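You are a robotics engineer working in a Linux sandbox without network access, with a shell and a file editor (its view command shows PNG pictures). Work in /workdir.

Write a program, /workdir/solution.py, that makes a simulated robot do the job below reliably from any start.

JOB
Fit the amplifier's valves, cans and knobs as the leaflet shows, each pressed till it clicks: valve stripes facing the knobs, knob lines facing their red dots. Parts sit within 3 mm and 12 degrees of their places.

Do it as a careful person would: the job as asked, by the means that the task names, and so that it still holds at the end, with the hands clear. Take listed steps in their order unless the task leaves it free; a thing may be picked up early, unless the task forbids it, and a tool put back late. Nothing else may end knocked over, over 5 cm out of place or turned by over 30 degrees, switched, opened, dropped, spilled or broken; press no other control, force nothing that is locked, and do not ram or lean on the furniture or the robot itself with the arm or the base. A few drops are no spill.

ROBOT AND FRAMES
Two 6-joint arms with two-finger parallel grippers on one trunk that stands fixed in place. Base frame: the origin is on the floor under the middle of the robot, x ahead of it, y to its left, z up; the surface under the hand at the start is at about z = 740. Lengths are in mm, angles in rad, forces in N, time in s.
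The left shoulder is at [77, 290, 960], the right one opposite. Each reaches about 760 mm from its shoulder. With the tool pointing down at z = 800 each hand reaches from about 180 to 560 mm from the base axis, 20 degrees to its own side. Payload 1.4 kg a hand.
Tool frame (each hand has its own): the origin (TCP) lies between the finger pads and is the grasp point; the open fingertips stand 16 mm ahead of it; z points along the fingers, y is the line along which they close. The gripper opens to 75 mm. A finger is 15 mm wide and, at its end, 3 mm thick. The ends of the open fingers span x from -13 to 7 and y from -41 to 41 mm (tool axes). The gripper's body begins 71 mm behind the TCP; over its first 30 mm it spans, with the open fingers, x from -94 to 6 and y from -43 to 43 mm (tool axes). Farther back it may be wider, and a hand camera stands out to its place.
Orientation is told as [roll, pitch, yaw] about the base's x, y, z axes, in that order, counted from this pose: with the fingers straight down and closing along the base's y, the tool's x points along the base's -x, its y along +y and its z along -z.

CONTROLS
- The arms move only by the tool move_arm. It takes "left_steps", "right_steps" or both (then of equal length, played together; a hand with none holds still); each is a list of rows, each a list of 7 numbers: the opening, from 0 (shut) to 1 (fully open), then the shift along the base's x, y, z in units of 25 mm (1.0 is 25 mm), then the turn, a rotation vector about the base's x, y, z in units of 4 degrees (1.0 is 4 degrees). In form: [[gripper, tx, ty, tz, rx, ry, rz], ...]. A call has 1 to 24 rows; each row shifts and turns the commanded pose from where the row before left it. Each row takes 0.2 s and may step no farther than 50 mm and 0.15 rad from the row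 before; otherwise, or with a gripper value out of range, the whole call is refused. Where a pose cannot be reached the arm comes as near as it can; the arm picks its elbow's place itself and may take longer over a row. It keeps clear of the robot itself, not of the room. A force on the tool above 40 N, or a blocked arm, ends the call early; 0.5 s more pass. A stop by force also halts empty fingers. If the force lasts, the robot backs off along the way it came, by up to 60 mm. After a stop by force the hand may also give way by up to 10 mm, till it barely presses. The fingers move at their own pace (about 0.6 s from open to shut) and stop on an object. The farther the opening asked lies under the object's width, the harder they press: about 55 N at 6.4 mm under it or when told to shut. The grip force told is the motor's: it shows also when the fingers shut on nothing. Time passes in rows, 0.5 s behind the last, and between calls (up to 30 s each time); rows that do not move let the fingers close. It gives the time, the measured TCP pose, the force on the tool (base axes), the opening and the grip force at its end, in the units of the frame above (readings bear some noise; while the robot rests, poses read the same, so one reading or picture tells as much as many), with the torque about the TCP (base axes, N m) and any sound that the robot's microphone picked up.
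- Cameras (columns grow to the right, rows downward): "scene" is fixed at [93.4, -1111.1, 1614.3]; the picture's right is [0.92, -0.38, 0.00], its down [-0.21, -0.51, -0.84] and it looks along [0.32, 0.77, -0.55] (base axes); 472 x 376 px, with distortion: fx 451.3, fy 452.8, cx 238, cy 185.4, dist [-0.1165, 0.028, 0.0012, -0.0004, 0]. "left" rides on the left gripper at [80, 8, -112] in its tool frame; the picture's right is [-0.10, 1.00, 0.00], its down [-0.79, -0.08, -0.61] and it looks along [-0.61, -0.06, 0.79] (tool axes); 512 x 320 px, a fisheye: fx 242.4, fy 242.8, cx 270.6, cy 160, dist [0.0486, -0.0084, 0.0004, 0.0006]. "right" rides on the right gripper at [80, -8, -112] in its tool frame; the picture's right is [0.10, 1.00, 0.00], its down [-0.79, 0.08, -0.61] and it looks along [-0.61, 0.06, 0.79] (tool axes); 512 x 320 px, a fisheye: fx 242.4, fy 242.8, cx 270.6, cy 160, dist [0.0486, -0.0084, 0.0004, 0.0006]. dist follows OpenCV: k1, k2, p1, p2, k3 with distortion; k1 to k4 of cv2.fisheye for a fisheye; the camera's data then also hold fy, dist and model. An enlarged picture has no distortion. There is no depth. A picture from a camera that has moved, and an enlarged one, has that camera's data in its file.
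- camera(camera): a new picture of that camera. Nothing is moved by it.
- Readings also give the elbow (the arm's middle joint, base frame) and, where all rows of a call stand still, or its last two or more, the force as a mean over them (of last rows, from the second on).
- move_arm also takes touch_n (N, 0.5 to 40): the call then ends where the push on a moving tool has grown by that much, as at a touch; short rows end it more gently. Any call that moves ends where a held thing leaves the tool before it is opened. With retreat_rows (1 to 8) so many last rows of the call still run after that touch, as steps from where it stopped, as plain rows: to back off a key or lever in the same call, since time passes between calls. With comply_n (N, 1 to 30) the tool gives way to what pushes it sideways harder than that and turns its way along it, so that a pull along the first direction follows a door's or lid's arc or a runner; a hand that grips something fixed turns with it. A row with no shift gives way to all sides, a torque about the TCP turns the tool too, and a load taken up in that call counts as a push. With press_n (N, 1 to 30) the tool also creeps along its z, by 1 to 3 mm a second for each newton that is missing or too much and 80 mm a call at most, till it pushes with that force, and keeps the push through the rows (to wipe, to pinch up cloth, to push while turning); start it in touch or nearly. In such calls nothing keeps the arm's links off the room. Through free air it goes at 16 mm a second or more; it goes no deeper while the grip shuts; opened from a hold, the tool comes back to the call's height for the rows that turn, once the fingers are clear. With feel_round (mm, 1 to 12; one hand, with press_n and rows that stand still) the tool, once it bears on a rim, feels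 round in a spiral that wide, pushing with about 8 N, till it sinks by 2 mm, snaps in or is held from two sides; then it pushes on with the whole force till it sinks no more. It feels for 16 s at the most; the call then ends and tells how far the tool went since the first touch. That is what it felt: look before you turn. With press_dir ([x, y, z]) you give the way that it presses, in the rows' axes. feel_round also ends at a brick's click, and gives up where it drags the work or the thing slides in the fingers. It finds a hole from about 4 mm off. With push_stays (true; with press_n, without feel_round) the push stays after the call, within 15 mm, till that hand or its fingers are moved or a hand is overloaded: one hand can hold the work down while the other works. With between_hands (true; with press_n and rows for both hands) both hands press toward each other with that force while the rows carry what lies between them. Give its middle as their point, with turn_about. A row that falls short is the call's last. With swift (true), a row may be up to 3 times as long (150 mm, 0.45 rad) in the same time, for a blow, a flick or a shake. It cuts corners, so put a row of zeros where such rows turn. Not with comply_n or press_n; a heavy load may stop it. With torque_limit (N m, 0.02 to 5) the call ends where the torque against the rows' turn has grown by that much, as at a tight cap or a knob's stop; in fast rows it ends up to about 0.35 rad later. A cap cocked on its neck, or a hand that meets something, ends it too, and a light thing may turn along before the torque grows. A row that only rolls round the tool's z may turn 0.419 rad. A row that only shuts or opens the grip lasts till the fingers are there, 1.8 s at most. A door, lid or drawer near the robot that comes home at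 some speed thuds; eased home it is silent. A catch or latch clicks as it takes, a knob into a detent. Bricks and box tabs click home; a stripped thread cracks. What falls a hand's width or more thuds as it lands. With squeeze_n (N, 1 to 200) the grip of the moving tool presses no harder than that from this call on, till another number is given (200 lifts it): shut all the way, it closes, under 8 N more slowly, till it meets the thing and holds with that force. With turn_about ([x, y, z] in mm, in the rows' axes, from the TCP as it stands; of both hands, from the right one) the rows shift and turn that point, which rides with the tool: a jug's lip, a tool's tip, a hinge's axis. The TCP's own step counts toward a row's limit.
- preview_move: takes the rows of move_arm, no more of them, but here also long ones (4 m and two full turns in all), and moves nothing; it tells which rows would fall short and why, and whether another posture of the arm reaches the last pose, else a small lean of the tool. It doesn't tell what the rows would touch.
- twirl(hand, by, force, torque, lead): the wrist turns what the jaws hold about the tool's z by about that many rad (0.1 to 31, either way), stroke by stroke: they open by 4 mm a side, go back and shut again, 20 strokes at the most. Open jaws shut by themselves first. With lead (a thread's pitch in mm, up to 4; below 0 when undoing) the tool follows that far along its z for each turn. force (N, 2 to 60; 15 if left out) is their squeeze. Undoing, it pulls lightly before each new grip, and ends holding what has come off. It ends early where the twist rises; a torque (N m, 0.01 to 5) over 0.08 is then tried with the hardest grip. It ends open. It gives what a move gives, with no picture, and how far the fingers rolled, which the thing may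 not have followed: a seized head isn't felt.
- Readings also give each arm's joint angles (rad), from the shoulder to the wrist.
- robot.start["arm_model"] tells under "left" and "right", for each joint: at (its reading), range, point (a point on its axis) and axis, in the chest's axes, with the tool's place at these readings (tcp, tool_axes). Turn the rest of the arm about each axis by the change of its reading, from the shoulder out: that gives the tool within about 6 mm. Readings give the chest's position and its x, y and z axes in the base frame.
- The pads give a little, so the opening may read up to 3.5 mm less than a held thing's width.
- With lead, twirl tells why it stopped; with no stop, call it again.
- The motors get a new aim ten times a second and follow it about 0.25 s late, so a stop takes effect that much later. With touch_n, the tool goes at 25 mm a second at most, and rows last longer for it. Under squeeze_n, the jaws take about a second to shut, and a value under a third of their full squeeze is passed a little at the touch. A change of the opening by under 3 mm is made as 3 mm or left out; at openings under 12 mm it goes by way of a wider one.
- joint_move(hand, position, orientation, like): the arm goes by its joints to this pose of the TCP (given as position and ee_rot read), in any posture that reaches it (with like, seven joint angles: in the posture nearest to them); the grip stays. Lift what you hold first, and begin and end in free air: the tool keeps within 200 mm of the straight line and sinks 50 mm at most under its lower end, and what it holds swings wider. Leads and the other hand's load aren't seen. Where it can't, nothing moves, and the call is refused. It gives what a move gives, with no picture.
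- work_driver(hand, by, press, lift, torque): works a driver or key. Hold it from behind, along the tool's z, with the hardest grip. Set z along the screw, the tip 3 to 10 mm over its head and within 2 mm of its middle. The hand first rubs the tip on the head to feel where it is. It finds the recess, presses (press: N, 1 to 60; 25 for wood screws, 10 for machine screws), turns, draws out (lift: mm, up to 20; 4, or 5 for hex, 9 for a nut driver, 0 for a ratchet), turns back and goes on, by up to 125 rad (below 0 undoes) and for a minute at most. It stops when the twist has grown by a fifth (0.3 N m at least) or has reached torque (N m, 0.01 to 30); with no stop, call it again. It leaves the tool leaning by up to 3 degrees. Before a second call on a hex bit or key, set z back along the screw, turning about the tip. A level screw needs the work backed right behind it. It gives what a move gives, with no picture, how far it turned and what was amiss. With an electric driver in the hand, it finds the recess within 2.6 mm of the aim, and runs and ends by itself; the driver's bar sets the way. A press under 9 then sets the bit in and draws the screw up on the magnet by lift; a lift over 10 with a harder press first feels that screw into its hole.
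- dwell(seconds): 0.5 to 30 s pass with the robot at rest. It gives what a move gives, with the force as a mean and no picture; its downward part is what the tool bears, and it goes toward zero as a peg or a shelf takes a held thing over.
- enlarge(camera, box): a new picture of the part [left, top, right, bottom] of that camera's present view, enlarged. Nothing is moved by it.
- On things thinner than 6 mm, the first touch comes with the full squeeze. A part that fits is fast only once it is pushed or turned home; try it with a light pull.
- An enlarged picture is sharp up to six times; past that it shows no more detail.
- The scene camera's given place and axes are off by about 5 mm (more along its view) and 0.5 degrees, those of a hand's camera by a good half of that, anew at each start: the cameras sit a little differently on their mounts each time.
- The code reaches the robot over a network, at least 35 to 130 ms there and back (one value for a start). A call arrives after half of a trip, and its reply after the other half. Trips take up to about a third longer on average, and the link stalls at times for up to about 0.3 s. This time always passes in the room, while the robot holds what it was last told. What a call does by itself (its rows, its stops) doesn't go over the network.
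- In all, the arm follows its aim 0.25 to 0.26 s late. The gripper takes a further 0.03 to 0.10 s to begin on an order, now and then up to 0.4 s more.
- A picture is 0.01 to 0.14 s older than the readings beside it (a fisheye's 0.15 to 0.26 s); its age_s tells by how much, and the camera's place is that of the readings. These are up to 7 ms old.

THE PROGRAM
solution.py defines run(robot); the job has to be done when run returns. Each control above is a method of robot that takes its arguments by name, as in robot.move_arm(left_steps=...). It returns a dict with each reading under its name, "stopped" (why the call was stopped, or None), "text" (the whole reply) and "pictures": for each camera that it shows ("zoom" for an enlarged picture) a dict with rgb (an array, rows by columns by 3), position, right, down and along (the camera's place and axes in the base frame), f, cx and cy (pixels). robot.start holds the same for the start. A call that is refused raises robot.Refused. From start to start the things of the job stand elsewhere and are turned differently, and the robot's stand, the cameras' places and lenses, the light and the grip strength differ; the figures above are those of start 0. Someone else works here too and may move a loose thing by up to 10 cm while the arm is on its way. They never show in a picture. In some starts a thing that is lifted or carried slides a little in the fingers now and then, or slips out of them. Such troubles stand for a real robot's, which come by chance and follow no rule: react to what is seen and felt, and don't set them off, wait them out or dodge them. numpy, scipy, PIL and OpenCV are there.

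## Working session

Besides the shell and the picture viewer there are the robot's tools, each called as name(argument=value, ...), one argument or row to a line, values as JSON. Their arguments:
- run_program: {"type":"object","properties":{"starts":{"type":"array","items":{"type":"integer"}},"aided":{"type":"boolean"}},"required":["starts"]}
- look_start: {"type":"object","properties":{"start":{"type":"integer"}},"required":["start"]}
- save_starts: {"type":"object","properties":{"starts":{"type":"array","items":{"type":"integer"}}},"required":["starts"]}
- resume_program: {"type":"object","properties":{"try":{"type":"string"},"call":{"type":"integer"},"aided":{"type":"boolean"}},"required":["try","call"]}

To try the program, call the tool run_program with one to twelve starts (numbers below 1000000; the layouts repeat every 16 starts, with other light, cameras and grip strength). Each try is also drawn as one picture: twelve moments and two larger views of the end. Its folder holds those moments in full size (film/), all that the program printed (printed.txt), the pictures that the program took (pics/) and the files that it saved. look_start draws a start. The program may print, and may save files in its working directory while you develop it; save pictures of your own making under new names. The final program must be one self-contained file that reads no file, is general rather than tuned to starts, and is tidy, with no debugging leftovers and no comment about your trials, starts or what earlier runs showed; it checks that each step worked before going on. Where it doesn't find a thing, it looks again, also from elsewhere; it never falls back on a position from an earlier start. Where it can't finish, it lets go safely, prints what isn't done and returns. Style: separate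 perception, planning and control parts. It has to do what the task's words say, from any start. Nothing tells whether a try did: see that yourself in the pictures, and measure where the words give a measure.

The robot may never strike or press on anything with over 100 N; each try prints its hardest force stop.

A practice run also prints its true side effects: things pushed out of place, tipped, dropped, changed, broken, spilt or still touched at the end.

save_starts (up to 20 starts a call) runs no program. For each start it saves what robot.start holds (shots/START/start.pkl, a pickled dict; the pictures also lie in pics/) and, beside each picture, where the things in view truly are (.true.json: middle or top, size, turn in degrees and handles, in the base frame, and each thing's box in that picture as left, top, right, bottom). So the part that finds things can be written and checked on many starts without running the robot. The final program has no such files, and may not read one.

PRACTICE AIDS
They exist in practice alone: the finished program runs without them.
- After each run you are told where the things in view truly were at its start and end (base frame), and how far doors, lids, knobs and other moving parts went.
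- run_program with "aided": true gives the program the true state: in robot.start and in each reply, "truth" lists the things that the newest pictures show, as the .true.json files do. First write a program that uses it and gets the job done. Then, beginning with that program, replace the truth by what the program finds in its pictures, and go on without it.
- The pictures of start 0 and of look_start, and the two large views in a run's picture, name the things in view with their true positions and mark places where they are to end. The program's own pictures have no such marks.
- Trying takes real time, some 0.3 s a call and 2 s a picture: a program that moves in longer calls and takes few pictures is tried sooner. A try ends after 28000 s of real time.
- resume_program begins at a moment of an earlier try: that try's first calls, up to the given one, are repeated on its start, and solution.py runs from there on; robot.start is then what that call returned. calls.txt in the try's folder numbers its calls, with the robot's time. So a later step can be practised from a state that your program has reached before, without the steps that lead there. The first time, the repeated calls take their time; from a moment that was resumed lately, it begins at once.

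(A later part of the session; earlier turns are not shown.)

```bash
cd /workdir; cat src/c_amplifier.py src/d_parts.py
```

```text
# ======================================================================================
# Perception: pictures, the amplifier's plate, and calibration of the arms on it
# ======================================================================================

class View:
    """A pinhole picture and the camera's pose."""

    def __init__(self, picture, camera):
        self.rgb = picture["rgb"]
        self.f = picture["f"]
        self.centre = np.array([picture["cx"], picture["cy"]], float)
        self.camera = camera
        self.size = np.array(self.rgb.shape[1::-1])
        self.balls = None
        self.blurs = {}

    def blurred(self, sigma):
        """The picture's logarithm, smoothed."""
        key = round(2 * np.log2(sigma / 0.8))
        if key not in self.blurs:
            self.blurs = {key: cv2.GaussianBlur(np.log(self.rgb + np.float32(12)), (0, 0), 0.8 * 2**(key / 2))}
        return self.blurs[key]

    def scale(self, point):
        """Pixels to the millimetre at a point."""
        return self.f / max(apply(inverse(self.camera), point)[2], 20)

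    def project(self, points, camera=None):
        camera = self.camera if camera is None else camera
        v = (np.asarray(points, float) - camera[:3, 3]) @ camera[:3, :3]
        return v[..., :2] / np.maximum(v[..., 2:], 1e-3) * self.f + self.centre

    def inside(self, pixels, border=1):
        return np.all((pixels >= border) & (pixels <= self.size - 1 - border), -1)

    def rays(self, pixels):
        v = (np.asarray(pixels, float) - self.centre) / self.f
        return unit(np.concatenate([v, np.ones_like(v[..., :1])], -1) @ self.camera[:3, :3].T)

    def at_height(self, pixels, z):
        rays = self.rays(pixels)
        return self.camera[:3, 3] + rays * (z - self.camera[2, 3]) / rays[..., 2:]


def sample(image, pixels, mode=cv2.INTER_LINEAR):
    """The image's values at an array of pixel positions."""
    flat = np.clip(pixels, -1e4, 1e4).reshape(-1, 2).astype(np.float32)
    spare = -len(flat) % 256
    grid = np.pad(flat, ((0, spare), (0, 0))).reshape(-1, 256, 2)
    values = cv2.remap(image, grid, None, mode, borderMode=cv2.BORDER_REPLICATE)
    return values.reshape((-1,) + image.shape[2:])[:len(flat)].reshape(pixels.shape[:-1] + image.shape[2:])


def plane_grid(xs, ys, z=0.0):
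    x, y = np.meshgrid(xs, ys)
    return np.stack([x, y, np.full(x.shape, float(z))], -1)


def parabola_peak(before, at, after):
    return (before - after) / np.minimum(2 * (before - 2 * at + after), -1e-9)


def plate_dots():
    """Centres and radii of the sockets' pin holes and the dials' dots, in the amplifier's frame."""
    dots = [(x + 8.78 * np.cos(a), y + 8.78 * np.sin(a), 0, 1.4)
            for x, y in SOCKETS for a in np.radians(np.arange(22.5, 360, 45))]
    dots += [(x - r * np.sin(k * 30 * DEG), y + r * np.cos(k * 30 * DEG), 0, 0.7 if k else 1.7)
             for x, y, r in DIALS for k in range(-4, 5)]
    return np.array(dots)[:, :3], np.array(dots)[:, 3]


DOTS, DOT_RADII = plate_dots()


def match_dots(view, camera, window):
    """Indices and pixels of the dots seen within `window` mm of where the camera expects them."""
    scale = 5
    green = view.rgb[..., 1].astype(np.float32)
    found, pixels = [], []
    for i, (dot, radius) in enumerate(zip(DOTS, DOT_RADII)):
        half = int((radius + 1.3) * scale)
        span = np.arange(-half - int(window * scale), half + int(window * scale) + 1) / scale
        grid = view.project(dot + plane_grid(span, span), camera)
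        if not view.inside(grid[::len(span) - 1, ::len(span) - 1]).all():
            continue
        patch = sample(green, grid, cv2.INTER_CUBIC)
        ring = np.hypot(*np.mgrid[-half:half + 1, -half:half + 1]) > radius * scale
        template = cv2.GaussianBlur(ring.astype(np.float32), (0, 0), 0.4 * scale)
        score = cv2.matchTemplate(patch, template, cv2.TM_CCOEFF_NORMED)
        _, best, _, (u, v) = cv2.minMaxLoc(score)
        core = patch[v:v + 2 * half + 1, u:u + 2 * half + 1]
        if best < 0.75 or min(u, v) == 0 or max(u, v) == len(score) - 1 \
                or core[half, half] > 0.9 * np.median(core[ring]) - 3:
            continue
        peak = np.array([u + parabola_peak(*score[v, u - 1:u + 2]),
                         v + parabola_peak(*score[v - 1:v + 2, u])])
        found.append(i)
        pixels.append(view.project(dot + np.append((peak - (len(score) - 1) / 2) / scale, 0), camera))
    return np.array(found, int), np.array(pixels).reshape(-1, 2)


def fit_camera(view, points, pixels, start, prior, spread, noise):
    """The camera pose that puts the points on the pixels, its information matrix and the misses."""
    def misses(x):
        return (view.project(points, nudged(start, x)) - pixels) / noise

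    x, steps = np.zeros(6), np.repeat([1e-3, 1e-5], 3)
    for softness in (20, 10, 5, 3, 2, 2, 2):
        e = misses(x)
        J = np.stack([(misses(x + d) - e).ravel() / d.sum() for d in np.diag(steps)], 1)
        w = np.repeat(1 / (1 + np.sum(e**2, 1) / softness**2), 2)
        information = J.T @ (J * w[:, None])
        pull = difference(prior, nudged(start, x)) / spread**2
        x -= np.linalg.solve(information + np.diag(spread**-2), J.T @ (w * e.ravel()) + pull)
    return nudged(start, x), information, np.linalg.norm(misses(x), axis=1) * noise


@dataclass
class PlateFix:
    """Where a camera is in the amplifier's frame, by the dots that it sees."""
    camera: np.ndarray
    information: np.ndarray
    dots: np.ndarray


def track_plate(view, guess, spread):
    """Refines a camera pose (amplifier's frame) that is within about 2 mm on the plate."""
    camera = guess
    for window in (2.6, 1.8, 1.0):
        found, pixels = match_dots(view, camera, window)
        if len(found) < 5:
            return None
        camera, information, miss = fit_camera(view, DOTS[found], pixels, camera, guess, spread, 0.15)
    good = found[miss < 0.5]
    return PlateFix(camera, information, good) if len(good) >= max(5, 0.6 * len(found)) else None


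def plate_anchors(view):
    """Places at the plate's height that look like empty sockets (kind 0) or red dots (kind 1)."""
    grid = plane_grid(np.arange(180, 800, 0.8), np.arange(-400, 400, 0.8), PLATE_Z)
    pixels = view.project(grid)
    flat = np.log(sample(view.rgb, pixels).astype(np.float32) + 8)
    seen = view.inside(pixels, 4)
    radius = np.hypot(*np.mgrid[-21:22, -21:22]) * 0.8
    socket = np.select([radius < 4.3, radius < 7.4, radius < 10.2, radius < 13.6, radius < 16],
                       [0.0, 1.0, 0.65, 1.0, 0.4], 0.8).astype(np.float32)
    like_socket = cv2.matchTemplate(np.pad(np.exp(flat[..., 1]), 21, "edge"),
                                    cv2.GaussianBlur(socket, (0, 0), 1), cv2.TM_CCOEFF_NORMED)
    red = flat[..., 0] - flat[..., 1]
    like_dot = cv2.GaussianBlur(red, (0, 0), 1) - ndimage.grey_opening(cv2.GaussianBlur(red, (0, 0), 1), 9)
    like_dot *= cv2.GaussianBlur(flat[..., 1], (0, 0), 5) > np.percentile(flat[..., 1][seen], 50)
    anchors = []
    for kind, (score, least) in enumerate(((like_socket, 0.45), (like_dot, 0.15))):
        peaks = seen & (score > least) & (score == ndimage.maximum_filter(score, 15))
        order = np.argsort(-score[peaks])[:12]
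        anchors += [(kind, complex(x, y)) for x, y, _ in grid[peaks][order]]
    return anchors


def search_plate(view, spread):
    """Finds the plate anywhere in a view whose pose is only roughly known."""
    model = [(0, complex(x, y)) for x, y in SOCKETS] + [(1, complex(x, y + r)) for x, y, r in DIALS]
    anchors = plate_anchors(view)
    guesses = {}
    for (ka, a), (kb, b) in itertools.combinations(anchors, 2):
        for (km, m), (kn, n) in itertools.permutations(model, 2):
            factor = (b - a) / (n - m)
            if (ka, kb) != (km, kn) or not 0.82 < abs(factor) < 1.2:
                continue
            pairs = [(p, c) for kp, p in model for kc, c in anchors
                     if kp == kc and abs(a + (p - m) * factor - c) < 3 + 0.07 * min(abs(p - m), abs(p - n))]
            guesses[frozenset(pairs)] = (len(pairs) - 3 * abs(np.log(abs(factor))), pairs, a - m * factor, factor)
    for _, pairs, origin, factor in sorted(guesses.values(), key=lambda g: -g[0])[:6]:
        prior = inverse(pose(turn(2, np.angle(factor)), (origin.real, origin.imag, PLATE_Z))) @ view.camera
        points = np.array([(p.real, p.imag, 0) for p, _ in pairs])
        pixels = view.project([(c.real, c.imag, PLATE_Z) for _, c in pairs])
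        camera = fit_camera(view, points, pixels, prior, prior, spread, 1.0)[0]
        fix = track_plate(view, camera, spread)
        if fix and len(fix.dots) >= 12:
            return fix
    return None


class Calibration:
    """How each arm and camera differs from its readings, learnt from views of the plate.

    An arm's terms: joint offsets, base shift and turn, camera shift and turn, the wrist's sag
    per unit of torque, and the share of a joint's lag that is play.
    """
    EXPECTED = np.concatenate([np.zeros(10), [-0.7 * DEG], np.zeros(10), [0.3 * DEG] * 3, [-0.4], np.zeros(5)])
    SPREAD = np.concatenate([np.array([1, 1, 1, 2.5, 2.5, 2.5]) * DEG, [8, 8, 3], np.array([0.5, 0.8, 0.3]) * DEG,
                             [2.5, 2.5, 3.5], [0.3 * DEG] * 3, np.array([1e-3] * 3 + [0.2] * 3) * DEG,
                             [0.4, 0.05, 0.05, 0.15, 0.15, 0.15]])
    SCATTER = np.array([0.35, 0.35, 0.3, 0.07 * DEG, 0.07 * DEG, 0.07 * DEG])

    def __init__(self):
        self.terms = {hand: self.EXPECTED.copy() for hand in HANDS}
        self.sightings = {hand: [] for hand in HANDS}
        self.places = []

    @property
    def amplifier(self):
        return self.amplifier_pose(self.places[-1])

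    @staticmethod
    def amplifier_pose(place):
        return pose(turn(2, place[..., 2]), place * [1, 1, 0] + PLATE_Z * UP)

    def base(self, hand, terms):
        shoulder = np.array([60, 300 * SIDE[hand], 960])
        R = rotation(terms[9:12])
        return pose(R, shoulder - R @ shoulder + terms[6:9])

    def joint_error(self, hand, q, lag=0.0, terms=None):
        terms = self.terms[hand] if terms is None else terms
        return terms[:6] + terms[18:24] * weight_torques(hand, q) + terms[24:] * np.clip(lag, -DEG / 2, DEG / 2)

    def tool(self, hand, q, lag=0.0, terms=None):
        """The tool's true pose at the joint readings q."""
        terms = self.terms[hand] if terms is None else terms
        return self.base(hand, terms) @ forward(hand, q + self.joint_error(hand, q, lag, terms))

    def mount(self, hand, terms=None):
        return nudged(camera_mount(hand), (self.terms[hand] if terms is None else terms)[12:18])

    def place(self, view):
        """Sets a view's camera pose from the readings that came with it."""
        view.camera = self.tool(view.hand, view.q, view.lag) @ self.mount(view.hand)

    def joints(self, hand, T):
        """The joint readings that put the tool truly at T, and their margin to the limits."""
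        true, margin = backward(hand, inverse(self.base(hand, self.terms[hand])) @ T)
        q = true - self.joint_error(hand, true)
        return q, np.minimum(np.minimum(q - JOINT_LOW, JOINT_HIGH - q).min(-1), margin + 0.02)

    def spread(self, hand):
        """How far a camera may be from where this calibration expects it."""
        if len(self.sightings[hand]) < 3:
            return np.array([15, 15, 15, 4 * DEG, 4 * DEG, 4 * DEG])
        return self.SCATTER * (6 if len(self.sightings[hand]) < 6 else 2)

    def new_place(self, T):
        self.places.append(np.array([T[0, 3], T[1, 3], np.arctan2(T[1, 0], T[0, 0])]))

    def add(self, hand, q, lag, fix):
        covariance = np.linalg.inv(fix.information + 1e-6 * np.eye(6)) + np.diag(self.SCATTER**2)
        weight = np.linalg.cholesky(np.linalg.inv(covariance)).T
        self.sightings[hand].append((q, lag, fix.camera, weight, len(self.places) - 1))

    def solve(self):
        data = {hand: [np.array(column) for column in zip(*self.sightings[hand][:8] + self.sightings[hand][8:][-50:])]
                for hand in HANDS}
        count = len(self.EXPECTED)

        def unpack(x):
            terms = self.EXPECTED + x[:2 * count].reshape(2, count) * self.SPREAD
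            return dict(zip(HANDS, terms)), x[2 * count:].reshape(-1, 3) * [1, 1, 0.01]

        def misses(x):
            terms, places = unpack(x)
            out = [x[:2 * count]]
            for hand in HANDS:
                if data[hand]:
                    q, lag, seen, weight, place = data[hand]
                    expected = self.tool(hand, q, lag, terms[hand]) @ self.mount(hand, terms[hand])
                    e = (weight @ difference(self.amplifier_pose(places[place]) @ seen, expected)[..., None])[..., 0]
                    out.append((e / (1 + np.sum(e**2, 1, keepdims=True) / 30) ** 0.25).ravel())
            return np.concatenate(out)

        start = np.concatenate([(self.terms[hand] - self.EXPECTED) / self.SPREAD for hand in HANDS]
                               + [place / [1, 1, 0.01] for place in self.places])
        self.terms, places = unpack(least_squares(misses, start, max_nfev=12, ftol=1e-4).x)
        self.places = list(places)


# ======================================================================================
# Perception: fitting a part's outline and mark to pictures
# ======================================================================================

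def hidden(eyes, points, solids, balls):
    """Whether the sight line from each eye to each point is cut by a solid or a ball."""
    eyes, points = np.broadcast_arrays(eyes, points)
    length = np.linalg.norm(eyes - points, axis=-1, keepdims=True)
    back = (eyes - points) / length
    cut = np.zeros(length.shape[:-1], bool)
    samples = points[..., None, :] + back[..., None, :] * np.minimum(np.arange(4, 200, 5), length)[..., None]
    for solid in solids:
        cut |= solid.distance(samples).min(-1) < 0
    if balls is not None:
        centres, radii = balls
        along = np.clip(back @ centres.T - np.sum(back * points, -1, keepdims=True), 0, length)
        square = np.sum(points**2, -1, keepdims=True) + np.sum(centres**2, -1) - 2 * points @ centres.T \
            - 2 * along * (back @ centres.T - np.sum(back * points, -1, keepdims=True)) + along**2
        cut |= np.any((square < (radii + 1.5)**2) & (along < length - 45), -1)
    return cut


CIRCLE = np.stack([np.cos(np.arange(72) * 5 * DEG), np.sin(np.arange(72) * 5 * DEG), np.zeros(72)], 1)


def lathe(profile):
    return (profile[:, 0, None, None] * CIRCLE + profile[:, 1, None, None] * UP).reshape(-1, 3)


def hull_points(view, T, points, spacing):
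    """Evenly spaced points on the outline of a convex body, and their outward normals in the picture."""
    pixels = view.project(apply(T, points))
    ring = cv2.convexHull(pixels.astype(np.float32), returnPoints=False)[:, 0]
    ring = np.append(ring, ring[0])
    along = np.concatenate([[0], np.cumsum(np.linalg.norm(np.diff(points[ring], axis=0), axis=1))])
    marks = np.arange(spacing / 2, along[-1], spacing)
    side = np.searchsorted(along, marks) - 1
    tangent = unit(pixels[ring[side + 1]] - pixels[ring[side]])
    return np.stack([np.interp(marks, along, column) for column in points[ring].T], 1), tangent[:, ::-1] * [1, -1]


def contour(kind, T, view, spacing=2.0):
    """Where edges of a part should show: points in its frame, normals in the picture, and how much each counts."""
    eye = apply(inverse(T), view.camera[:3, 3])
    lines = [hull_points(view, T, lathe(profile), spacing) for profile in kind.pieces]
    trust = [np.ones(len(points)) for points, _ in lines]
    if kind.is_valve:
        base = kind.pieces[0][-1, 1]
        facing = lines[0][0][:, :2] @ unit(eye[:2])
        trust[0][(lines[0][0][:, 2] > base - 0.5) & (facing < 0)] = 0.3
        trust[0][(lines[0][0][:, 2] < 0.5) & (facing > 0) & (eye[2] < 0)] = 0
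        trust[1] = 0.6 * (lines[1][0][:, 2] > base + 5)
    for radius, height, side in kind.rims:
        if (eye[2] - height) * side > 0.12 * np.hypot(*eye[:2]):
            lines.append(hull_points(view, T, radius * CIRCLE + height * UP, spacing))
            near = lines[-1][0][:, :2] @ unit(eye[:2]) > 0.3 * radius
            trust.append(0.7 * (near | (radius < kind.width / 2 - 4)))
    trust = np.concatenate(trust)
    return *(np.vstack(column)[trust > 0] for column in zip(*lines)), trust[trust > 0]


def edge_offsets(view, pixels, normals, scale, reach):
    """How far (mm) along each normal the nearest edge lies, and how sure that is."""
    step = max(reach * scale / 4, 0.6)
    across = np.arange(-11, 12) * step
    beside = np.arange(-2, 3) * scale * 0.45
    grid = pixels[:, None, None] + normals[:, None, None] * across[:, None, None] \
        + (normals[:, ::-1] * [-1, 1])[:, None, None] * beside[:, None]
    profile = sample(view.blurred(max(0.8, 0.6 * step)), grid).mean(2)
    slope = np.linalg.norm(profile[:, 2:] - profile[:, :-2], axis=-1)
    before, at, after = slope[:, :-2], slope[:, 1:-1], slope[:, 2:]
    peak = (at >= before) & (at > after)
    offset = (across[2:-2] + step * parabola_peak(before, at, after) * peak) / scale
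    weight = peak * at**2 / (at**2 + 0.15**2) * np.exp(-0.5 * (offset / reach)**2)
    total = weight.sum(1)
    return (weight * offset).sum(1) / (total + 1e-9), total / (total + 0.15), weight.max(1)


def fit_part(kind, T, views, solids, prior, reaches=(2, 1.4, 1, 0.7, 0.5, 0.35, 0.3)):
    """The pose near T at which the part's edges lie best on those in the views, and the share found.

    prior(T) gives weighted misses of what else is known about the pose.
    """
    steps = np.diag([1e-2] * 3 + [1e-4] * 3)
    for stage, reach in enumerate(reaches):
        if stage in (0, len(reaches) - 3):
            lines = []
            for view in views:
                points, normals, trust = contour(kind, T, view)
                world = apply(T, points)
                seen = view.inside(view.project(world), 4) & ~hidden(view.camera[:3, 3], world, solids, view.balls)
                if seen.any():
                    lines.append((view, points[seen], normals[seen], trust[seen]))
        near = np.array([T] + [nudged(T, step) for step in steps])
        misses = np.array([prior(moved) for moved in near])
        J = (misses[1:] - misses[0]).T / steps.diagonal()
        H, b = J.T @ J + np.diag([1e-3] * 3 + [1, 1, 1e6]), -J.T @ misses[0]
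        found = count = 0
        for view, points, normals, trust in lines:
            pixels = view.project(apply(near, points))
            scale = view.scale(apply(T, kind.middle))
            offset, sure, match = edge_offsets(view, pixels[0], normals, scale, reach)
            J = np.sum((pixels[1:] - pixels[0]) * normals, -1).T / steps.diagonal() / scale
            J[:, 5] = 0
            weight = sure * trust / (4 * reach**2)
            H, b = H + J.T @ (J * weight[:, None]), b + J.T @ (weight * offset)
            found, count = found + match @ trust, count + trust.sum()
        T = nudged(T, np.linalg.solve(H, b))
    return T, found / max(count, 20)


def mark_profile(kind, T, view, solids):
    """How much lighter than its surroundings each degree of a part's round is, or NaN where unseen."""
    angles = np.arange(360) * DEG
    around = np.stack([np.cos(angles), np.sin(angles), np.zeros(360)], 1)
    if kind.is_valve:
        base = kind.pieces[0][-1, 1]
        patches = [(15.4 * around + z * UP, around) for z in np.linspace(3, base - 2, 8)]
        half = 7
    else:
        patches = [(r * around + kind.top * UP, np.tile(UP, (360, 1))) for r in np.linspace(0.45, 0.85, 8) * kind.width / 2]
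        half = int(150 / kind.width)
    points = apply(T, np.array([p for p, _ in patches]))
    facing = np.sum(unit(view.camera[:3, 3] - points) * (np.array([n for _, n in patches]) @ T[:3, :3].T), -1)
    pixels = view.project(points)
    seen = (facing > 0.25) & view.inside(pixels, 2)
    seen[seen] = ~hidden(view.camera[:3, 3], points[seen], solids, view.balls)
    light = sample(view.blurred(0.8), pixels).min(-1)
    middle = ndimage.uniform_filter1d(light, 2 * half - 3, axis=1, mode="wrap")
    sides = [np.roll(ndimage.uniform_filter1d(light, 5, axis=1, mode="wrap"), k, 1) for k in (-half - 4, half + 4)]
    contrast = middle - 0.5 * (sides[0] + sides[1]) - 0.4 * np.abs(sides[0] - sides[1])
    seen = ndimage.minimum_filter1d(seen, 2 * half, axis=1, mode="wrap")
    contrast = np.sort(np.where(seen, contrast, np.inf), 0)
    rows = seen.sum(0)
    return np.where(rows >= 3, contrast[np.maximum(rows - 1, 0) // 3, np.arange(360)], np.nan)
```

```bash
cd /workdir; cat src/e_planning.py src/f_control.py
```

```text
# ======================================================================================
# Planning: room around the arms, paths, viewpoints and grasps
# ======================================================================================

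FINGER = np.array([
    (6, 14, 2), (2, 14, 2), (-2, 14, 2), (5.7, 9, 2.3), (-6, 9, 2.3), (5.3, 3, 2.7), (-2, 3, 2.7), (-10, 2, 2.7),
    (5, -4, 3.2), (-5, -5, 3.3), (-15, -5, 3.3), (4, -12, 4.3), (-8, -13, 4.5), (-21, -13, 4.5),
    (2, -22, 6.3), (-13, -23, 6.5), (-28, -23, 6.5), (0, -33, 9.5), (-19, -34, 9.5), (-37, -34, 9),
    (-3, -49, 13.5), (-26, -49, 13.5), (-48, -49, 12), (-68, -54, 10), (-86, -57, 9)], float)
PALM = np.array([(x, y, -77, 18) for x in (-2, -30, -56, -82) for y in (-30, 0, 30)]
                + [(-44, 0, z, 36) for z in (-105, -135, -165)] + [(-82, 0, -98, 20)]
                + [(x, 0, -122, 14) for x in (0, 22, 44, 64)], float)
FIXED_SOLIDS = [box(np.eye(4), (-500, -1500, 0), (1500, 1500, TABLE_Z)),
                box(np.eye(4), (-200, -400, 0), (125, 400, 930))]


def hand_balls(hand, opening):
    """Balls (x, y, z, radius) that cover a hand, in its tool frame."""
    x, z, r = FINGER.T
    fingers = [np.stack([x, side * (opening / 2 + r), z, r], 1) for side in (-1, 1)]
    sliders = [(x, side * (opening / 2 + 18), -69, 13) for x in (0, -28, -56, -84) for side in (-1, 1)]
    return np.vstack(fingers + [sliders, PALM, (87, 8 * SIDE[hand], -121, 26)])


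def part_balls(kind, T):
    """Balls that roughly cover a part."""
    rows = [(*apply(T, (0, 0, z)), 1.15 * r) for r, low, high in kind.drums
            for z in np.linspace(low + min(r, high - low) / 2, high - min(r, high - low) / 2, int((high - low) / r) + 1)]
    return np.array(rows)


def arm_balls(calibration, hand, q, carried):
    """Centres and radii of balls that cover an arm at q, with those `carried` in its tool frame."""
    tool, points, axes = arm_chain(hand, q + calibration.joint_error(hand, q))
    _, shoulder, elbow, wrist, neck, _ = np.moveaxis(points, -2, 0)
    crook = elbow + 55 * unit(np.cross(wrist - elbow, axes[..., 1, :]))
    motor = SIDE[hand] * axes[..., 4, :]
    links = [shoulder + (elbow - shoulder) * k for k in (0.4, 0.6, 0.8, 1)]
    links += [crook + (wrist - crook) * k for k in (0, 0.2, 0.4, 0.6, 0.8, 1)]
    links += [0.85 * neck + 0.15 * wrist + motor * k for k in (0, 32, 60)]
    centres = np.concatenate([apply(tool, carried[:, :3]), np.stack(links, -2)], -2)
    return (apply(calibration.base(hand, calibration.terms[hand]), centres),
            np.concatenate([carried[:, 3], [55] * 5, [45] * 8]))


def ball_gap(a, a_radii, b, b_radii):
    """The least gap between two sets of balls."""
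    square = np.sum(a**2, -1)[..., :, None] + np.sum(b**2, -1)[..., None, :] - 2 * a @ np.swapaxes(b, -1, -2)
    return np.min(np.sqrt(np.maximum(square, 0)) - a_radii[:, None] - b_radii, (-2, -1))


class Room:
    """What one arm must keep clear of: solids, and the other arm as balls."""
    FAR = 40.0

    def __init__(self, calibration, hand, solids, other_arm=None):
        self.calibration, self.hand, self.solids, self.other_arm = calibration, hand, FIXED_SOLIDS + solids, other_arm

    def plus(self, solids):
        return Room(self.calibration, self.hand, self.solids[len(FIXED_SOLIDS):] + solids, self.other_arm)

    def gaps(self, centres, radii):
        """The gap between each ball and the solids, up to FAR."""
        gaps = np.full(centres.shape[:-1], self.FAR)
        radii = np.broadcast_to(radii, gaps.shape)
        for solid in self.solids:
            reach = np.abs(solid.pose[:3, :3]) @ solid.half + self.FAR / 2
            near = np.abs(centres[..., 2] - solid.pose[2, 3]) < reach[2] + radii
            for k in (0, 1):
                near &= np.abs(centres[..., k] - solid.pose[k, 3]) < reach[k] + radii
            gaps[near] = np.minimum(gaps[near], solid.distance(centres[near]) - radii[near])
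        return gaps

    def clearance(self, q, carried):
        """The arm's least gap to anything, for each row of joint angles."""
        out = []
        for rows in np.array_split(q, len(q) // 200 + 1):
            centres, radii = arm_balls(self.calibration, self.hand, rows, carried)
            gap = self.gaps(centres, radii).min(-1, initial=self.FAR)
            if self.other_arm is not None:
                gap = np.minimum(gap, ball_gap(centres, radii, *self.other_arm))
            out.append(gap)
        return np.concatenate(out)

    def rate(self, tools, carried, wanted=None):
        """Joint margin and clearance at tool poses; the clearance is -1 where they are out of reach."""
        q, margin = self.calibration.joints(self.hand, tools)
        within = margin > 0.03 if wanted is None else wanted & (margin > 0.03)
        gap = np.full(len(q), -1.0)
        gap[within] = self.clearance(q[within], carried)
        return margin, gap


def joint_travel(a, b):
    """About how far (mm) the hand moves between two postures."""
    return np.linalg.norm((b - a) * [480, 480, 400, 240, 190, 130], axis=-1)


def plan_path(room, start, goal, carried, rng):
    """Postures from start to goal with clear straight runs between them, or None."""
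    ends = room.clearance(np.array([start, goal]), carried)

    def clear(a, b):
        q = np.linspace(a, b, int(joint_travel(a, b) / 10) + 2)
        needed = np.minimum(ends[0] + 0.12 * joint_travel(start, q), ends[1] + 0.12 * joint_travel(goal, q))
        return np.all(room.clearance(q, carried) >= np.minimum(needed - 1, 16))

    if clear(start, goal):
        return [start, goal]
    trees = [[[start]], [[goal]]]
    for attempt in range(500):
        grown, other = trees[attempt % 2], trees[1 - attempt % 2]
        aim = start + rng.uniform() * (goal - start) + rng.normal(size=6) * [0.25, 0.3, 0.3, 0.4, 0.4, 0.5]
        aim = np.clip(aim - [0, 0.3, 0, 0, 0, 0], JOINT_LOW + [0, 0.5, 0.5, 0.1, 0.3, 0.1], JOINT_HIGH - [0, 0, 0.4, 0.1, 0.3, 0.1])
        branch = min(grown, key=lambda path: joint_travel(path[-1], aim))
        aim = branch[-1] + (aim - branch[-1]) * min(1, rng.uniform(40, 250) / joint_travel(branch[-1], aim))
        if not clear(branch[-1], aim):
            continue
        grown.append(branch + [aim])
        meets = min(other, key=lambda path: joint_travel(path[-1], aim))
        if clear(aim, meets[-1]):
            path = branch + [aim] + meets[::-1]
            path = path[::-1] if attempt % 2 else path
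            short, i = [start], 0
            while i < len(path) - 1:
                i = next(j for j in range(len(path) - 1, i, -1) if j == i + 1 or clear(path[i], path[j]))
                short.append(path[i])
            return short
    return None


def viewpoints(room, target, distances, carried, rng, steepest=90, flattest=25, count=6000):
    """Clear postures whose camera sees the target past the fingers, and the camera's place in each."""
    azimuth = rng.uniform(-np.pi, np.pi, count)
    height = rng.uniform(np.sin(flattest * DEG), np.sin(steepest * DEG), count)
    outward = np.stack([np.cos(azimuth) * np.sqrt(1 - height**2), np.sin(azimuth) * np.sqrt(1 - height**2), height], 1)
    sight = along_axis(-outward, target + outward * rng.uniform(*distances, (count, 1)))
    aside = turn(2, rng.uniform(-np.pi, np.pi, count)) @ turn(1, rng.uniform(-0.3, 0.3, count)) \
        @ turn(0, rng.uniform(-0.4, -0.2, count))
    cameras = sight @ pose(aside)
    tools = cameras @ inverse(room.calibration.mount(room.hand))
    q, margin = room.calibration.joints(room.hand, tools)
    good = np.flatnonzero((margin > 0.08) & (np.abs(q[:, 4] - np.pi / 2) < 1.1))[:500]
    good = good[room.clearance(q[good], carried) > 16]
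    return q[good], cameras[good, :3, 3]


PAD = np.array([1.0, 0.0, 6.0])
ROLLS = 24


def grasps_of(kind):
    """Tool poses in a part's frame, by roll about its axis (first index), pitch and height."""
    pitch, height = np.meshgrid(np.arange(-180, 180, 15) * DEG, kind.grips)
    pad = PAD + (3 * UP if kind.top < 20 else 0)
    level = pose(turn(1, pitch.ravel()) @ TOOL_DOWN, height.reshape(-1, 1) * UP) @ pose(p=-pad)
    return pose(turn(2, np.arange(ROLLS) * 2 * np.pi / ROLLS))[:, None] @ level


def centred(kind, grasp):
    """The grasp after the pads have brought the part's axis midway between them."""
    part = inverse(grasp)
    axis, point = part[:3, 2], part[:3, 3]
    point = point + axis * ((PAD - point) @ axis)
    R = rotation(np.cross(axis, unit(axis * [1, 0, 1])))
    return inverse(pose(R, point * [1, 0, 1] - R @ point) @ part)


def gap_cost(gap):
    return np.where(gap > 1.5, 8 / np.maximum(gap, 1.5)**1.5, np.inf)


def open_width(kind):
    return kind.width + 14


def backed_off(tools, by):
    return tools @ pose(p=-by * UP)


def stay_cost(room, kind, part, grasps, lift):
    """The cost of each grasp for taking a part from a pose, or for leaving it there:
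    the open hand moves along its fingers, and the shut hand straight up."""
    tools = (part @ grasps).reshape(-1, 4, 4)
    beside = room.plus(part_solids(kind, part))
    opened, shut = hand_balls(room.hand, open_width(kind)), hand_balls(room.hand, kind.width)
    margin, gap = beside.rate(tools, opened)
    for space, poses, carried in ((beside, backed_off(tools, 20), opened), (beside, backed_off(tools, 45), opened),
                                  (room, shifted(tools, lift / 2 * UP), shut), (room, shifted(tools, lift * UP), shut)):
        more = space.rate(poses, carried, gap > 1.5)
        margin, gap = np.minimum(margin, more[0]), np.minimum(gap, more[1])
    return (gap_cost(gap) + 0.04 / np.maximum(margin, 0.03)).reshape(grasps.shape[:-2])


# ======================================================================================
# Control
# ======================================================================================

class Trouble(Exception):
    """A step did not work out."""


class Arms:
    """Drives the arms by their joints' readings, and takes calibrated pictures."""
    STICTION = np.array([0.1, 0.33, 0.12, 0.2, 0.2, 0.15]) * DEG
    FISHEYE = (np.array([[242.4, 0, 270.6], [0, 242.8, 160], [0, 0, 1]]), np.array([0.0486, -0.0084, 0.0004, 0.0006]))

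    def __init__(self, robot, calibration):
        self.robot, self.calibration = robot, calibration
        self.reply = robot.start
        self.command = {hand: self.read_pose(hand) for hand in HANDS}
        self.opening = {hand: FULL_OPENING for hand in HANDS}
        self.sounds = []

    def read_pose(self, hand):
        R = Rotation.from_euler("xyz", self.reply[f"{hand}_ee_rot"]).as_matrix()
        return pose(R @ TOOL_DOWN, self.reply[f"{hand}_position"])

    def joints(self, hand):
        return backward(hand, self.read_pose(hand))[0]

    def aim(self, hand):
        return backward(hand, self.command[hand])[0]

    def tool(self, hand):
        q = self.joints(hand)
        return self.calibration.tool(hand, q, self.aim(hand) - q)

    def width(self, hand):
        return self.reply[f"{hand}_gripper_width"]

    def force(self, hand):
        return np.array(self.reply.get(f"{hand}_mean force", self.reply[f"{hand}_ft_force"]), float)

    def play(self, hand, postures, rest=0, **options):
        """Commands one posture per row, then `rest` still rows. Raises Trouble at a stop."""
        poses = list(forward(hand, np.reshape(postures, (-1, 6))))
        poses += [poses[-1] if poses else self.command[hand]] * rest
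        for first in range(0, len(poses), 24):
            rows = []
            for T in poses[first:first + 24]:
                before, self.command[hand] = self.command[hand], T
                rows.append([float(self.opening[hand] / FULL_OPENING), *((T[:3, 3] - before[:3, 3]) / 25).tolist(),
                             *(rotation_vector(T[:3, :3] @ before[:3, :3].T) / (4 * DEG)).tolist()])
            self.reply = self.robot.move_arm(**{f"{hand}_steps": rows}, **options)
            self.sounds += [line for line in self.reply["text"].splitlines() if "sound" in line]
            if self.reply["stopped"] or "out of reach" in self.reply["text"]:
                why = self.reply["stopped"] or "a row fell short"
                self.relax(hand)
                raise Trouble(f"the {hand} arm: {why}")

    def relax(self, hand):
        """Makes the pose that the arm has come to its commanded pose."""
        self.reply = self.robot.dwell(seconds=0.5)
        self.command[hand] = self.read_pose(hand)
        try:
            self.reply = self.robot.joint_move(
                hand=hand, position=self.reply[f"{hand}_position"], orientation=self.reply[f"{hand}_ee_rot"],
                like=self.reply[f"{hand}_joint angles"])
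        except self.robot.Refused:
            pass

    def follow(self, hand, path, step=40.0, rest=0):
        """Moves through postures at up to `step` mm a row, gently at both ends."""
        path = np.vstack([self.aim(hand), *path])
        fine = np.vstack([np.linspace(a, b, 12, endpoint=False) for a, b in zip(path, path[1:])] + [path[-1]])
        far, angle = distance(forward(hand, fine[:-1]), forward(hand, fine[1:]))
        along = np.concatenate([[0], np.cumsum(np.maximum(far / step, angle / min(0.13, step / 150)) + 1e-9)])
        count = int(np.ceil(along[-1])) + 2
        speed = np.minimum(np.minimum(np.arange(count) + 1, np.arange(count, 0, -1)) / 3, 1)
        marks = np.cumsum(speed) / speed.sum() * along[-1]
        self.play(hand, np.stack([np.interp(marks, along, column) for column in fine.T], 1), rest)

    def slide(self, hand, T, step=15.0, rest=0):
        """Moves the tool in a straight line, leading each joint by its friction."""
        q, margin = self.calibration.joints(hand, straight(self.tool(hand), T, 8))
        if margin.min() < 0:
            raise Trouble(f"the {hand} arm cannot reach along its way")
        heading = np.diff(np.vstack([self.joints(hand), q]), axis=0)
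        self.follow(hand, q + self.STICTION * np.clip(heading / self.STICTION, -1, 1), step, rest)

    def settle(self, hand, T, tolerance, point=PAD, weights=(1, 1, 1), tries=10):
        """Corrects the command until a point of the tool is within tolerance of its place at T."""
        goal = self.calibration.joints(hand, T)[0]
        for _ in range(tries):
            tool = self.tool(hand)
            miss = apply(T, point) - apply(tool, point)
            if np.linalg.norm(miss * weights) < tolerance and distance(tool, T)[1] < 1.0 * DEG:
                return True
            error = goal - self.calibration.joints(hand, tool)[0]
            lag = self.aim(hand) - self.joints(hand)
            slack = np.maximum(self.STICTION - lag * np.sign(error), 0) * np.clip(error / (0.1 * DEG), -1, 1)
            self.play(hand, self.aim(hand) + np.clip(0.8 * error + 0.6 * slack, -0.015, 0.015), 1)
        return False

    def push_offset(self, hand, q, force):
        """How far the command must lead the soft joints for the pads to bear on with a force."""
        lever = forward(hand, q)[:3, :3] @ PAD / 1000
        return jacobian(hand, q).T @ np.concatenate([force, np.cross(lever, force)]) / JOINT_STIFFNESS

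    def set_opening(self, hand, opening, **options):
        self.opening[hand] = min(opening, FULL_OPENING)
        self.play(hand, [], 2, **options)

    def look(self, hand, target, radius):
        """An enlarged picture of the ball about the target."""
        x, y, z = apply(inverse(self.tool(hand) @ self.calibration.mount(hand)), target)
        z = max(z, 30)
        ends = np.array([[(x - radius, y), (x + radius, y), (x, y)]]) / z
        left, right, middle = cv2.fisheye.distortPoints(ends, *self.FISHEYE)[0]
        row = np.clip(middle[1], 5, 315)
        window = [np.clip(left[0], 0, 480), row - 4, np.clip(right[0], 32, 512), row + 4]
        picture = self.robot.enlarge(camera=hand, box=[int(round(v)) for v in window])["pictures"]["zoom"]
        axes = Rotation.from_matrix(np.array([picture["right"], picture["down"], picture["along"]]).T).as_matrix()
        q = backward(hand, pose(axes, picture["position"]) @ inverse(camera_mount(hand)))[0]
        view = View(picture, None)
        view.hand, view.q, view.lag, view.width = hand, q, self.aim(hand) - q, self.width(hand)
        self.calibration.place(view)
        return view
```

```bash
cd /workdir; cat dev/lib.py dev/exp.py dev/collect.py dev/fitlib.py dev/sheet.py
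```

```text
"""loads src/*.py into one namespace"""
import glob as _g, pickle, sys, time, os, json
for _f in sorted(_g.glob('/workdir/src/*.py')):
    exec(compile(open(_f).read(),_f,'exec'),globals())
np.set_printoptions(precision=2,suppress=True,linewidth=170)
sys.path.insert(0,'/workdir/dev')
from sheet import sheet
def campose(p):
    R=np.array([p['right'],p['down'],p['along']]).T; u,_,v=np.linalg.svd(R); return pose(u@v,p['position'])
def rtcp(r,h): return pose(Rotation.from_euler('xyz',r[h+'_ee_rot']).as_matrix()@TOOL_DOWN,r[h+'_position'])
def old_q(e):
    h=e['hand']; q=backward(h,campose(e['pic'])@inverse(camera_mount(h)))[0]; return q,backward(h,e['cmd'])[0]-q
def old_cal(L,verbose=False):
    cal=Calibration()
    for e in L:
        if e['tag']!='amp': continue
        h=e['hand']; q,lag=old_q(e); v=View(e['pic'],cal.tool(h,q,lag)@cal.mount(h)); t=time.time(); fix=None; how='t'
        if len(cal.sightings[h])>=3: fix=track_plate(v,inverse(cal.amplifier)@v.camera,cal.spread(h))
        if fix is None: fix=search_plate(v,cal.spread(h)); how='s'
        if fix is None: print('no fix'); continue
        if not cal.places: cal.new_place(v.camera@inverse(fix.camera))
        d=distance(cal.amplifier@fix.camera,v.camera); cal.add(h,q,lag,fix); t1=time.time(); cal.solve()
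        if verbose: print(f"{h[0]}{how} {len(fix.dots)} {d[0]:.1f}mm {d[1]/DEG:.2f}d {t1-t:.1f}+{time.time()-t1:.1f}s",end=' | ')
    return cal
def old_view(cal,e):
    h=e['hand']; q,lag=old_q(e); return View(e['pic'],cal.tool(h,q,lag)@cal.mount(h))
"""experiment harness on top of src"""
import os; os.environ['OMP_NUM_THREADS']=os.environ['OPENBLAS_NUM_THREADS']='1'
from lib import *
import meas, traceback
cv2.setNumThreads(1)
KN={k.name:k for k in KINDS}
ZC={'rect':35,'powe':36,'driv':23,'scre':34.5,'volu':9,'tone':9}
class X:
    def __init__(s,robot):
        s.cal=Calibration(); s.arms=Arms(robot,s.cal); s.rng=np.random.default_rng(0); s.log=[]; s.f=open('out.txt','w'); s.held={h:None for h in HANDS}
        s.truth={}; s.note(robot.start.get('truth')); s.robot=robot
        s.solids=[box(np.eye(4),(250,-700,700),(900,700,880)),box(np.eye(4),(690,-250,700),(950,350,1030))]; s.parts=[]
        e=robot.enlarge
        def enl(**k):
            r=e(**k); s.lasttruth=r.get('truth'); return r
        s.arms.robot=type('R',(),dict(move_arm=staticmethod(robot.move_arm),enlarge=staticmethod(enl),dwell=staticmethod(getattr(robot,'dwell',None)),joint_move=staticmethod(getattr(robot,'joint_move',None)),Refused=getattr(robot,'Refused',None)))
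    def p(s,*a): print(*a,file=s.f,flush=True)
    def note(s,tr):
        for t in tr or []: s.truth[t['name'],tuple(t['centre'])]=t
    def carried(s,h):
        b=hand_balls(h,s.arms.width(h))
        return b if s.held[h] is None else np.vstack([b,part_balls(s.held[h][0],inverse(s.held[h][1]))])
    def room(s,h,skip=None,other=True):
        o=OTHER[h]; c,r=arm_balls(s.cal,o,s.arms.joints(o),s.carried(o))
        return Room(s.cal,h,s.solids+[x for k,T in s.parts if T is not skip for x in part_solids(k,T)],(c,r) if other else None)
    def go(s,h,q,rest=0):
        t=time.process_time(); path=plan_path(s.room(h),s.arms.joints(h),q,s.carried(h),s.rng)
        if path is None: raise Trouble('no path')
        s.arms.follow(h,path[1:],rest=rest)
    def look(s,h,P,r,tag=None):
        v=s.arms.look(h,np.array(P,float),r); v.tag=tag; v.truth=s.lasttruth; s.log.append(dict(pic=dict(rgb=v.rgb),tag=tag,view={k:x for k,x in v.__dict__.items()})); return v
    def views(s,h,P,r,dist,n,tag,flattest=35,steepest=90):
        P=np.array(P,float); q,c=viewpoints(s.room(h),P,dist,s.carried(h),s.rng,steepest,flattest); used=[]; qs=[]
        for i in range(n):
            d=unit(c-P); cost=joint_travel(s.arms.joints(h),q)/1500
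            for u,qq in zip(used,qs): cost=cost+2*np.exp(-np.sum((d-u)**2,1)/.3)+np.exp(-np.sum((q-qq)[:,3:]**2,1)/.8)
            k=np.argmin(cost); used.append(d[k]); qs.append(q[k]); s.go(h,q[k],2); yield s.look(h,P,r,tag)
    def sight(s,v):
        h=v.hand; fix=None; cal=s.cal
        if len(cal.sightings[h])>=3: fix=track_plate(v,inverse(cal.amplifier)@v.camera,cal.spread(h))
        if fix is None: fix=search_plate(v,cal.spread(h))
        if fix is None: s.p('no fix'); return
        if not cal.places: cal.new_place(v.camera@inverse(fix.camera))
        d=distance(cal.amplifier@fix.camera,v.camera); cal.add(h,v.q,v.lag,fix); cal.solve(); cal.place(v); return len(fix.dots),round(float(d[0]),1),round(float(d[1]/DEG),2)
    def park(s,h):
        T=pose(turn(2,-SIDE[h]*.0)@TOOL_DOWN,(290,SIDE[h]*330,980)); s.go(h,s.cal.joints(h,T)[0])
    def calibrate(s,h,n=6):
        out=[]
        for i in range(2):
            if s.cal.places: break
            for v in s.views(h,(470,20,795),210,(260,320),1,'amp',55): out.append(s.sight(v))
        for v in s.views(h,s.cal.amplifier[:3,3],130,(170,260),n,'amp'): out.append(s.sight(v))
        s.p(h,'cal',out)
    def world(s,S):
        for c in ('scene','left','right'): s.note(json.load(open(f'/workdir/shots/{S%16}/pics/000_{c}.true.json'))['things'])
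        amp=[t for t in s.truth.values() if t['name']=='valve amplifier'][0]; s.off=np.r_[s.cal.places[-1][:2]-amp['centre'][:2],0]
        s.solids=amplifier_solids(s.cal.amplifier)+[box(np.eye(4),(715,-270,700),(950,280,1000))]; s.parts=[]
        for t in s.truth.values():
            c=t['centre']+s.off
            if 'board' in t['name']: s.solids.append(board_solid(pose(turn(2,t['yaw']*DEG),c+9*UP)))
            elif t['name'] in KN and not any(k.name==t['name'] and np.linalg.norm(apply(T,(0,0,ZC[k.name[:4]]))-c)<5 for k,T in s.parts):
                R=turn(2,(t['yaw']*DEG-(KN[t['name']].facing or 0)*-1)*(t['tilt']==0))@turn(1,t['tilt']*DEG); s.parts.append((KN[t['name']],pose(R,c-R[:,2]*ZC[t['name'][:4]])))
    def measure(s,h,i,n=3):
        k,T=s.parts[i]; c=apply(T,(0,0,ZC[k.name[:4]])); vs=list(s.views(h,c,65,(140,200),n,k.name,30,65))
        if abs(T[2,2])>.95: T2,sc=meas.fit(k,T,vs,spread=np.array([10,10,3,.01,.01,1e-3]))
        else: T2,sc=meas.init_fit(k,dict(centre=c,tilt=np.degrees(np.arccos(T[2,2]))),vs,0)
        s.p(k.name,'fit',difference(T,T2),round(sc,2)); s.parts[i]=(k,T2); return T2
    def pick(s,h,i,G,squeeze=200,lift=40):
        k,T=s.parts[i]; A=s.arms; tool=T@G; A.set_opening(h,open_width(k)); s.go(h,s.cal.joints(h,backed_off(tool,45))[0])
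        A.slide(h,tool); ok=A.settle(h,tool,.8); s.p('pre-grip',ok,difference(tool,A.tool(h))*[1,1,1,57,57,57]); before=A.tool(h)
        A.set_opening(h,0,squeeze_n=squeeze); A.play(h,[],4); s.p('grip',A.width(h),A.reply[h+'_gripper_force'],difference(before,A.tool(h))*[1,1,1,57,57,57])
        G=centred(k,inverse(T)@A.tool(h)); del s.parts[i]; s.held[h]=(k,G); A.slide(h,shifted(A.tool(h),lift*UP),rest=1); s.p('lifted',A.width(h)); return G
    def save(s): pickle.dump(dict(log=s.log,cal=(s.cal.terms,s.cal.places)),open('log2.pkl','wb')); pickle.dump([dict(pic=e['pic'],tag=e['tag']) for e in s.log],open('log.pkl','wb'))
    def extra(s): return [l for l in s.arms.reply['text'].split('\n') if not l.startswith(('left_','right_','chest','time'))and 'joints allow' not in l]
def which(robot):
    tr=[t for t in robot.start['truth'] if t['name']=='valve amplifier'][0]
    for S in range(16):
        for c in ('scene','left','right'):
            if any(t['name']=='valve amplifier' and np.linalg.norm(np.array(t['centre'])-tr['centre'])<2 for t in json.load(open(f'/workdir/shots/{S}/pics/000_{c}.true.json'))['things']): return S
def wrap(fn):
    def run(robot):
        x=X(robot)
        try: fn(x)
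        except Exception: x.p(traceback.format_exc())
        x.save()
    return run
from exp import *
def main(x):
    S=which(x.robot); x.rng=np.random.default_rng(int(abs(x.robot.start['left_position'][0])*10+x.robot.start['pictures']['left']['rgb'].sum())%100000); rng=x.rng; D=[]
    x.solids=[box(np.eye(4),(250,-700,700),(900,700,865)),box(np.eye(4),(700,-350,700),(950,350,1010))]
    def look(h,P,r,tag=None):
        v=x.arms.look(h,np.array(P,float),r); x.note(x.lasttruth); o=OTHER[h]
        D.append(dict(jpg=cv2.imencode('.jpg',v.rgb[...,::-1],[cv2.IMWRITE_JPEG_QUALITY,96,cv2.IMWRITE_JPEG_SAMPLING_FACTOR,cv2.IMWRITE_JPEG_SAMPLING_FACTOR_444])[1],tag=tag,f=v.f,centre=v.centre,hand=h,q=v.q,lag=v.lag,width=v.width,other=(x.arms.joints(o),x.arms.width(o)),truth=x.lasttruth)); return v
    x.look=look
    def some(h,P,r,dist,n,tag,fl=30,st=90):
        P=np.array(P,float); q,c=viewpoints(x.room(h),P,dist,x.carried(h),rng,st,fl); used=[]
        for i in range(n*(len(q)>0)):
            d=unit(c-P); cost=joint_travel(x.arms.joints(h),q)/1200+rng.uniform(0,.5,len(q))
            for u in used: cost=cost+2*np.exp(-np.sum((d-u)**2,1)/.5)
            k=np.argmin(cost); used.append(d[k])
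            try: x.go(h,q[k],2)
            except Trouble as e: x.p(e); continue
            v=look(h,P,r,tag)
            if tag=='amp': x.p(x.sight(v))
    try:
        x.park('right')
        for h in HANDS:
            s=SIDE[h]
            for i in range(3):
                if not x.cal.sightings[h]: some(h,(470,20,795),210,(260,330),1,'amp',50)
            some(h,x.cal.amplifier[:3,3],150,(190,300),6,'amp')
            for i in range(9):
                x.arms.opening[h]=rng.choice([75,75,45,rng.uniform(15,75)])
                some(h,(rng.uniform(400,720),s*rng.uniform(80,430),760),rng.uniform(170,300),(240,380),1,'wide',40)
            if h=='left': x.world(S)
            x.solids=x.solids[:-1]+[box(np.eye(4),(700,-350,700),(950,350,1010))]
            for k,T in sorted(x.parts,key=lambda p:p[1][0,3]):
                if s*(T[1,3]-x.cal.amplifier[1,3])>0: some(h,apply(T,k.middle),rng.uniform(65,110),(140,260),3,k.name,30,75)
            some(h,x.cal.amplifier[:3,3],130,(170,300),2,'amp'); x.park(h)
    finally:
        pickle.dump(dict(S=S,views=D,cal=(x.cal.terms,x.cal.places),truth=list(x.truth.values())),open('data.pkl','wb'))
run=wrap(main)
from lib import *
KN={k.name:k for k in KINDS}
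def mkview(d):
    v=View.__new__(View); v.balls=None; v.blurs={}; v.__dict__.update(d); v.blurs={}; return v
def load2(run):
    D=pickle.load(open(f'/workdir/runs/{run}/log2.pkl','rb')); cal=Calibration(); cal.terms,cal.places=D['cal']; return cal,D['log']
def own_balls(cal,v):
    return arm_balls(cal,v.hand,v.q,hand_balls(v.hand,v.width))
def overlay(v,kind,T,solids=(),crop=None,im=None):
    im=(255*(v.rgb/255.)**.7).astype(np.uint8) if im is None else im; P,N,t=contour(kind,T,v); W=apply(T,P); hid=hidden(v.camera[:3,3],W,solids,v.balls); U=v.project(W)
    k=2; im=cv2.resize(im,None,fx=k,fy=k,interpolation=cv2.INTER_CUBIC)
    for p,h in zip(U,hid): cv2.circle(im,tuple(int(a) for a in ((p+.5)*k-.5)*16),24,(255,0,255) if h else (0,255,255),-1,cv2.LINE_AA,4)
    m=apply(T,(15.5,0,10) if kind.is_valve else (kind.width/2-3,0,kind.top)); cv2.circle(im,tuple(int(a) for a in v.project(m)*k),5,(255,255,0),-1)
    if crop:
        c=np.clip((U.min(0)+U.max(0))/2*k,0,1023); r=int(np.ptp(U,axis=0).max()*k*.58); im=np.pad(im,((r,r),(r,r),(0,0)))[int(c[1]):int(c[1])+2*r,int(c[0]):int(c[0])+2*r]
    return im
import sys,pickle,cv2,numpy as np,glob
def sheet(ims,out='view/a.png',cols=4,size=384,labels=None):
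    o=[]
    for i,a in enumerate(ims):
        k=size/max(a.shape[:2]); a=cv2.resize(a,None,fx=k,fy=k,interpolation=cv2.INTER_AREA if k<1 else cv2.INTER_CUBIC)
        a=np.ascontiguousarray(np.pad(a[:size,:size],((0,max(0,size-a.shape[0])),(0,max(0,size-a.shape[1])),(0,0))))
        cv2.putText(a,str(labels[i] if labels is not None else i),(3,16),0,.55,(255,255,0),2); o.append(a)
    while len(o)%cols: o.append(np.zeros_like(o[0]))
    cv2.imwrite(out,np.vstack([np.hstack(o[i:i+cols]) for i in range(0,len(o),cols)])[...,::-1])
if __name__=='__main__':
    L=pickle.load(open(glob.glob(f'runs/{sys.argv[1]}*/log.pkl')[0],'rb')); idx=eval(sys.argv[2]) if len(sys.argv)>2 else range(len(L))
    idx=list(idx)
    sheet([L[i]['pic']['rgb'] for i in idx],cols=int(sys.argv[3]) if len(sys.argv)>3 else 4,size=int(sys.argv[4]) if len(sys.argv)>4 else 384,labels=[f"{i} {L[i]['tag']}" for i in idx])
```

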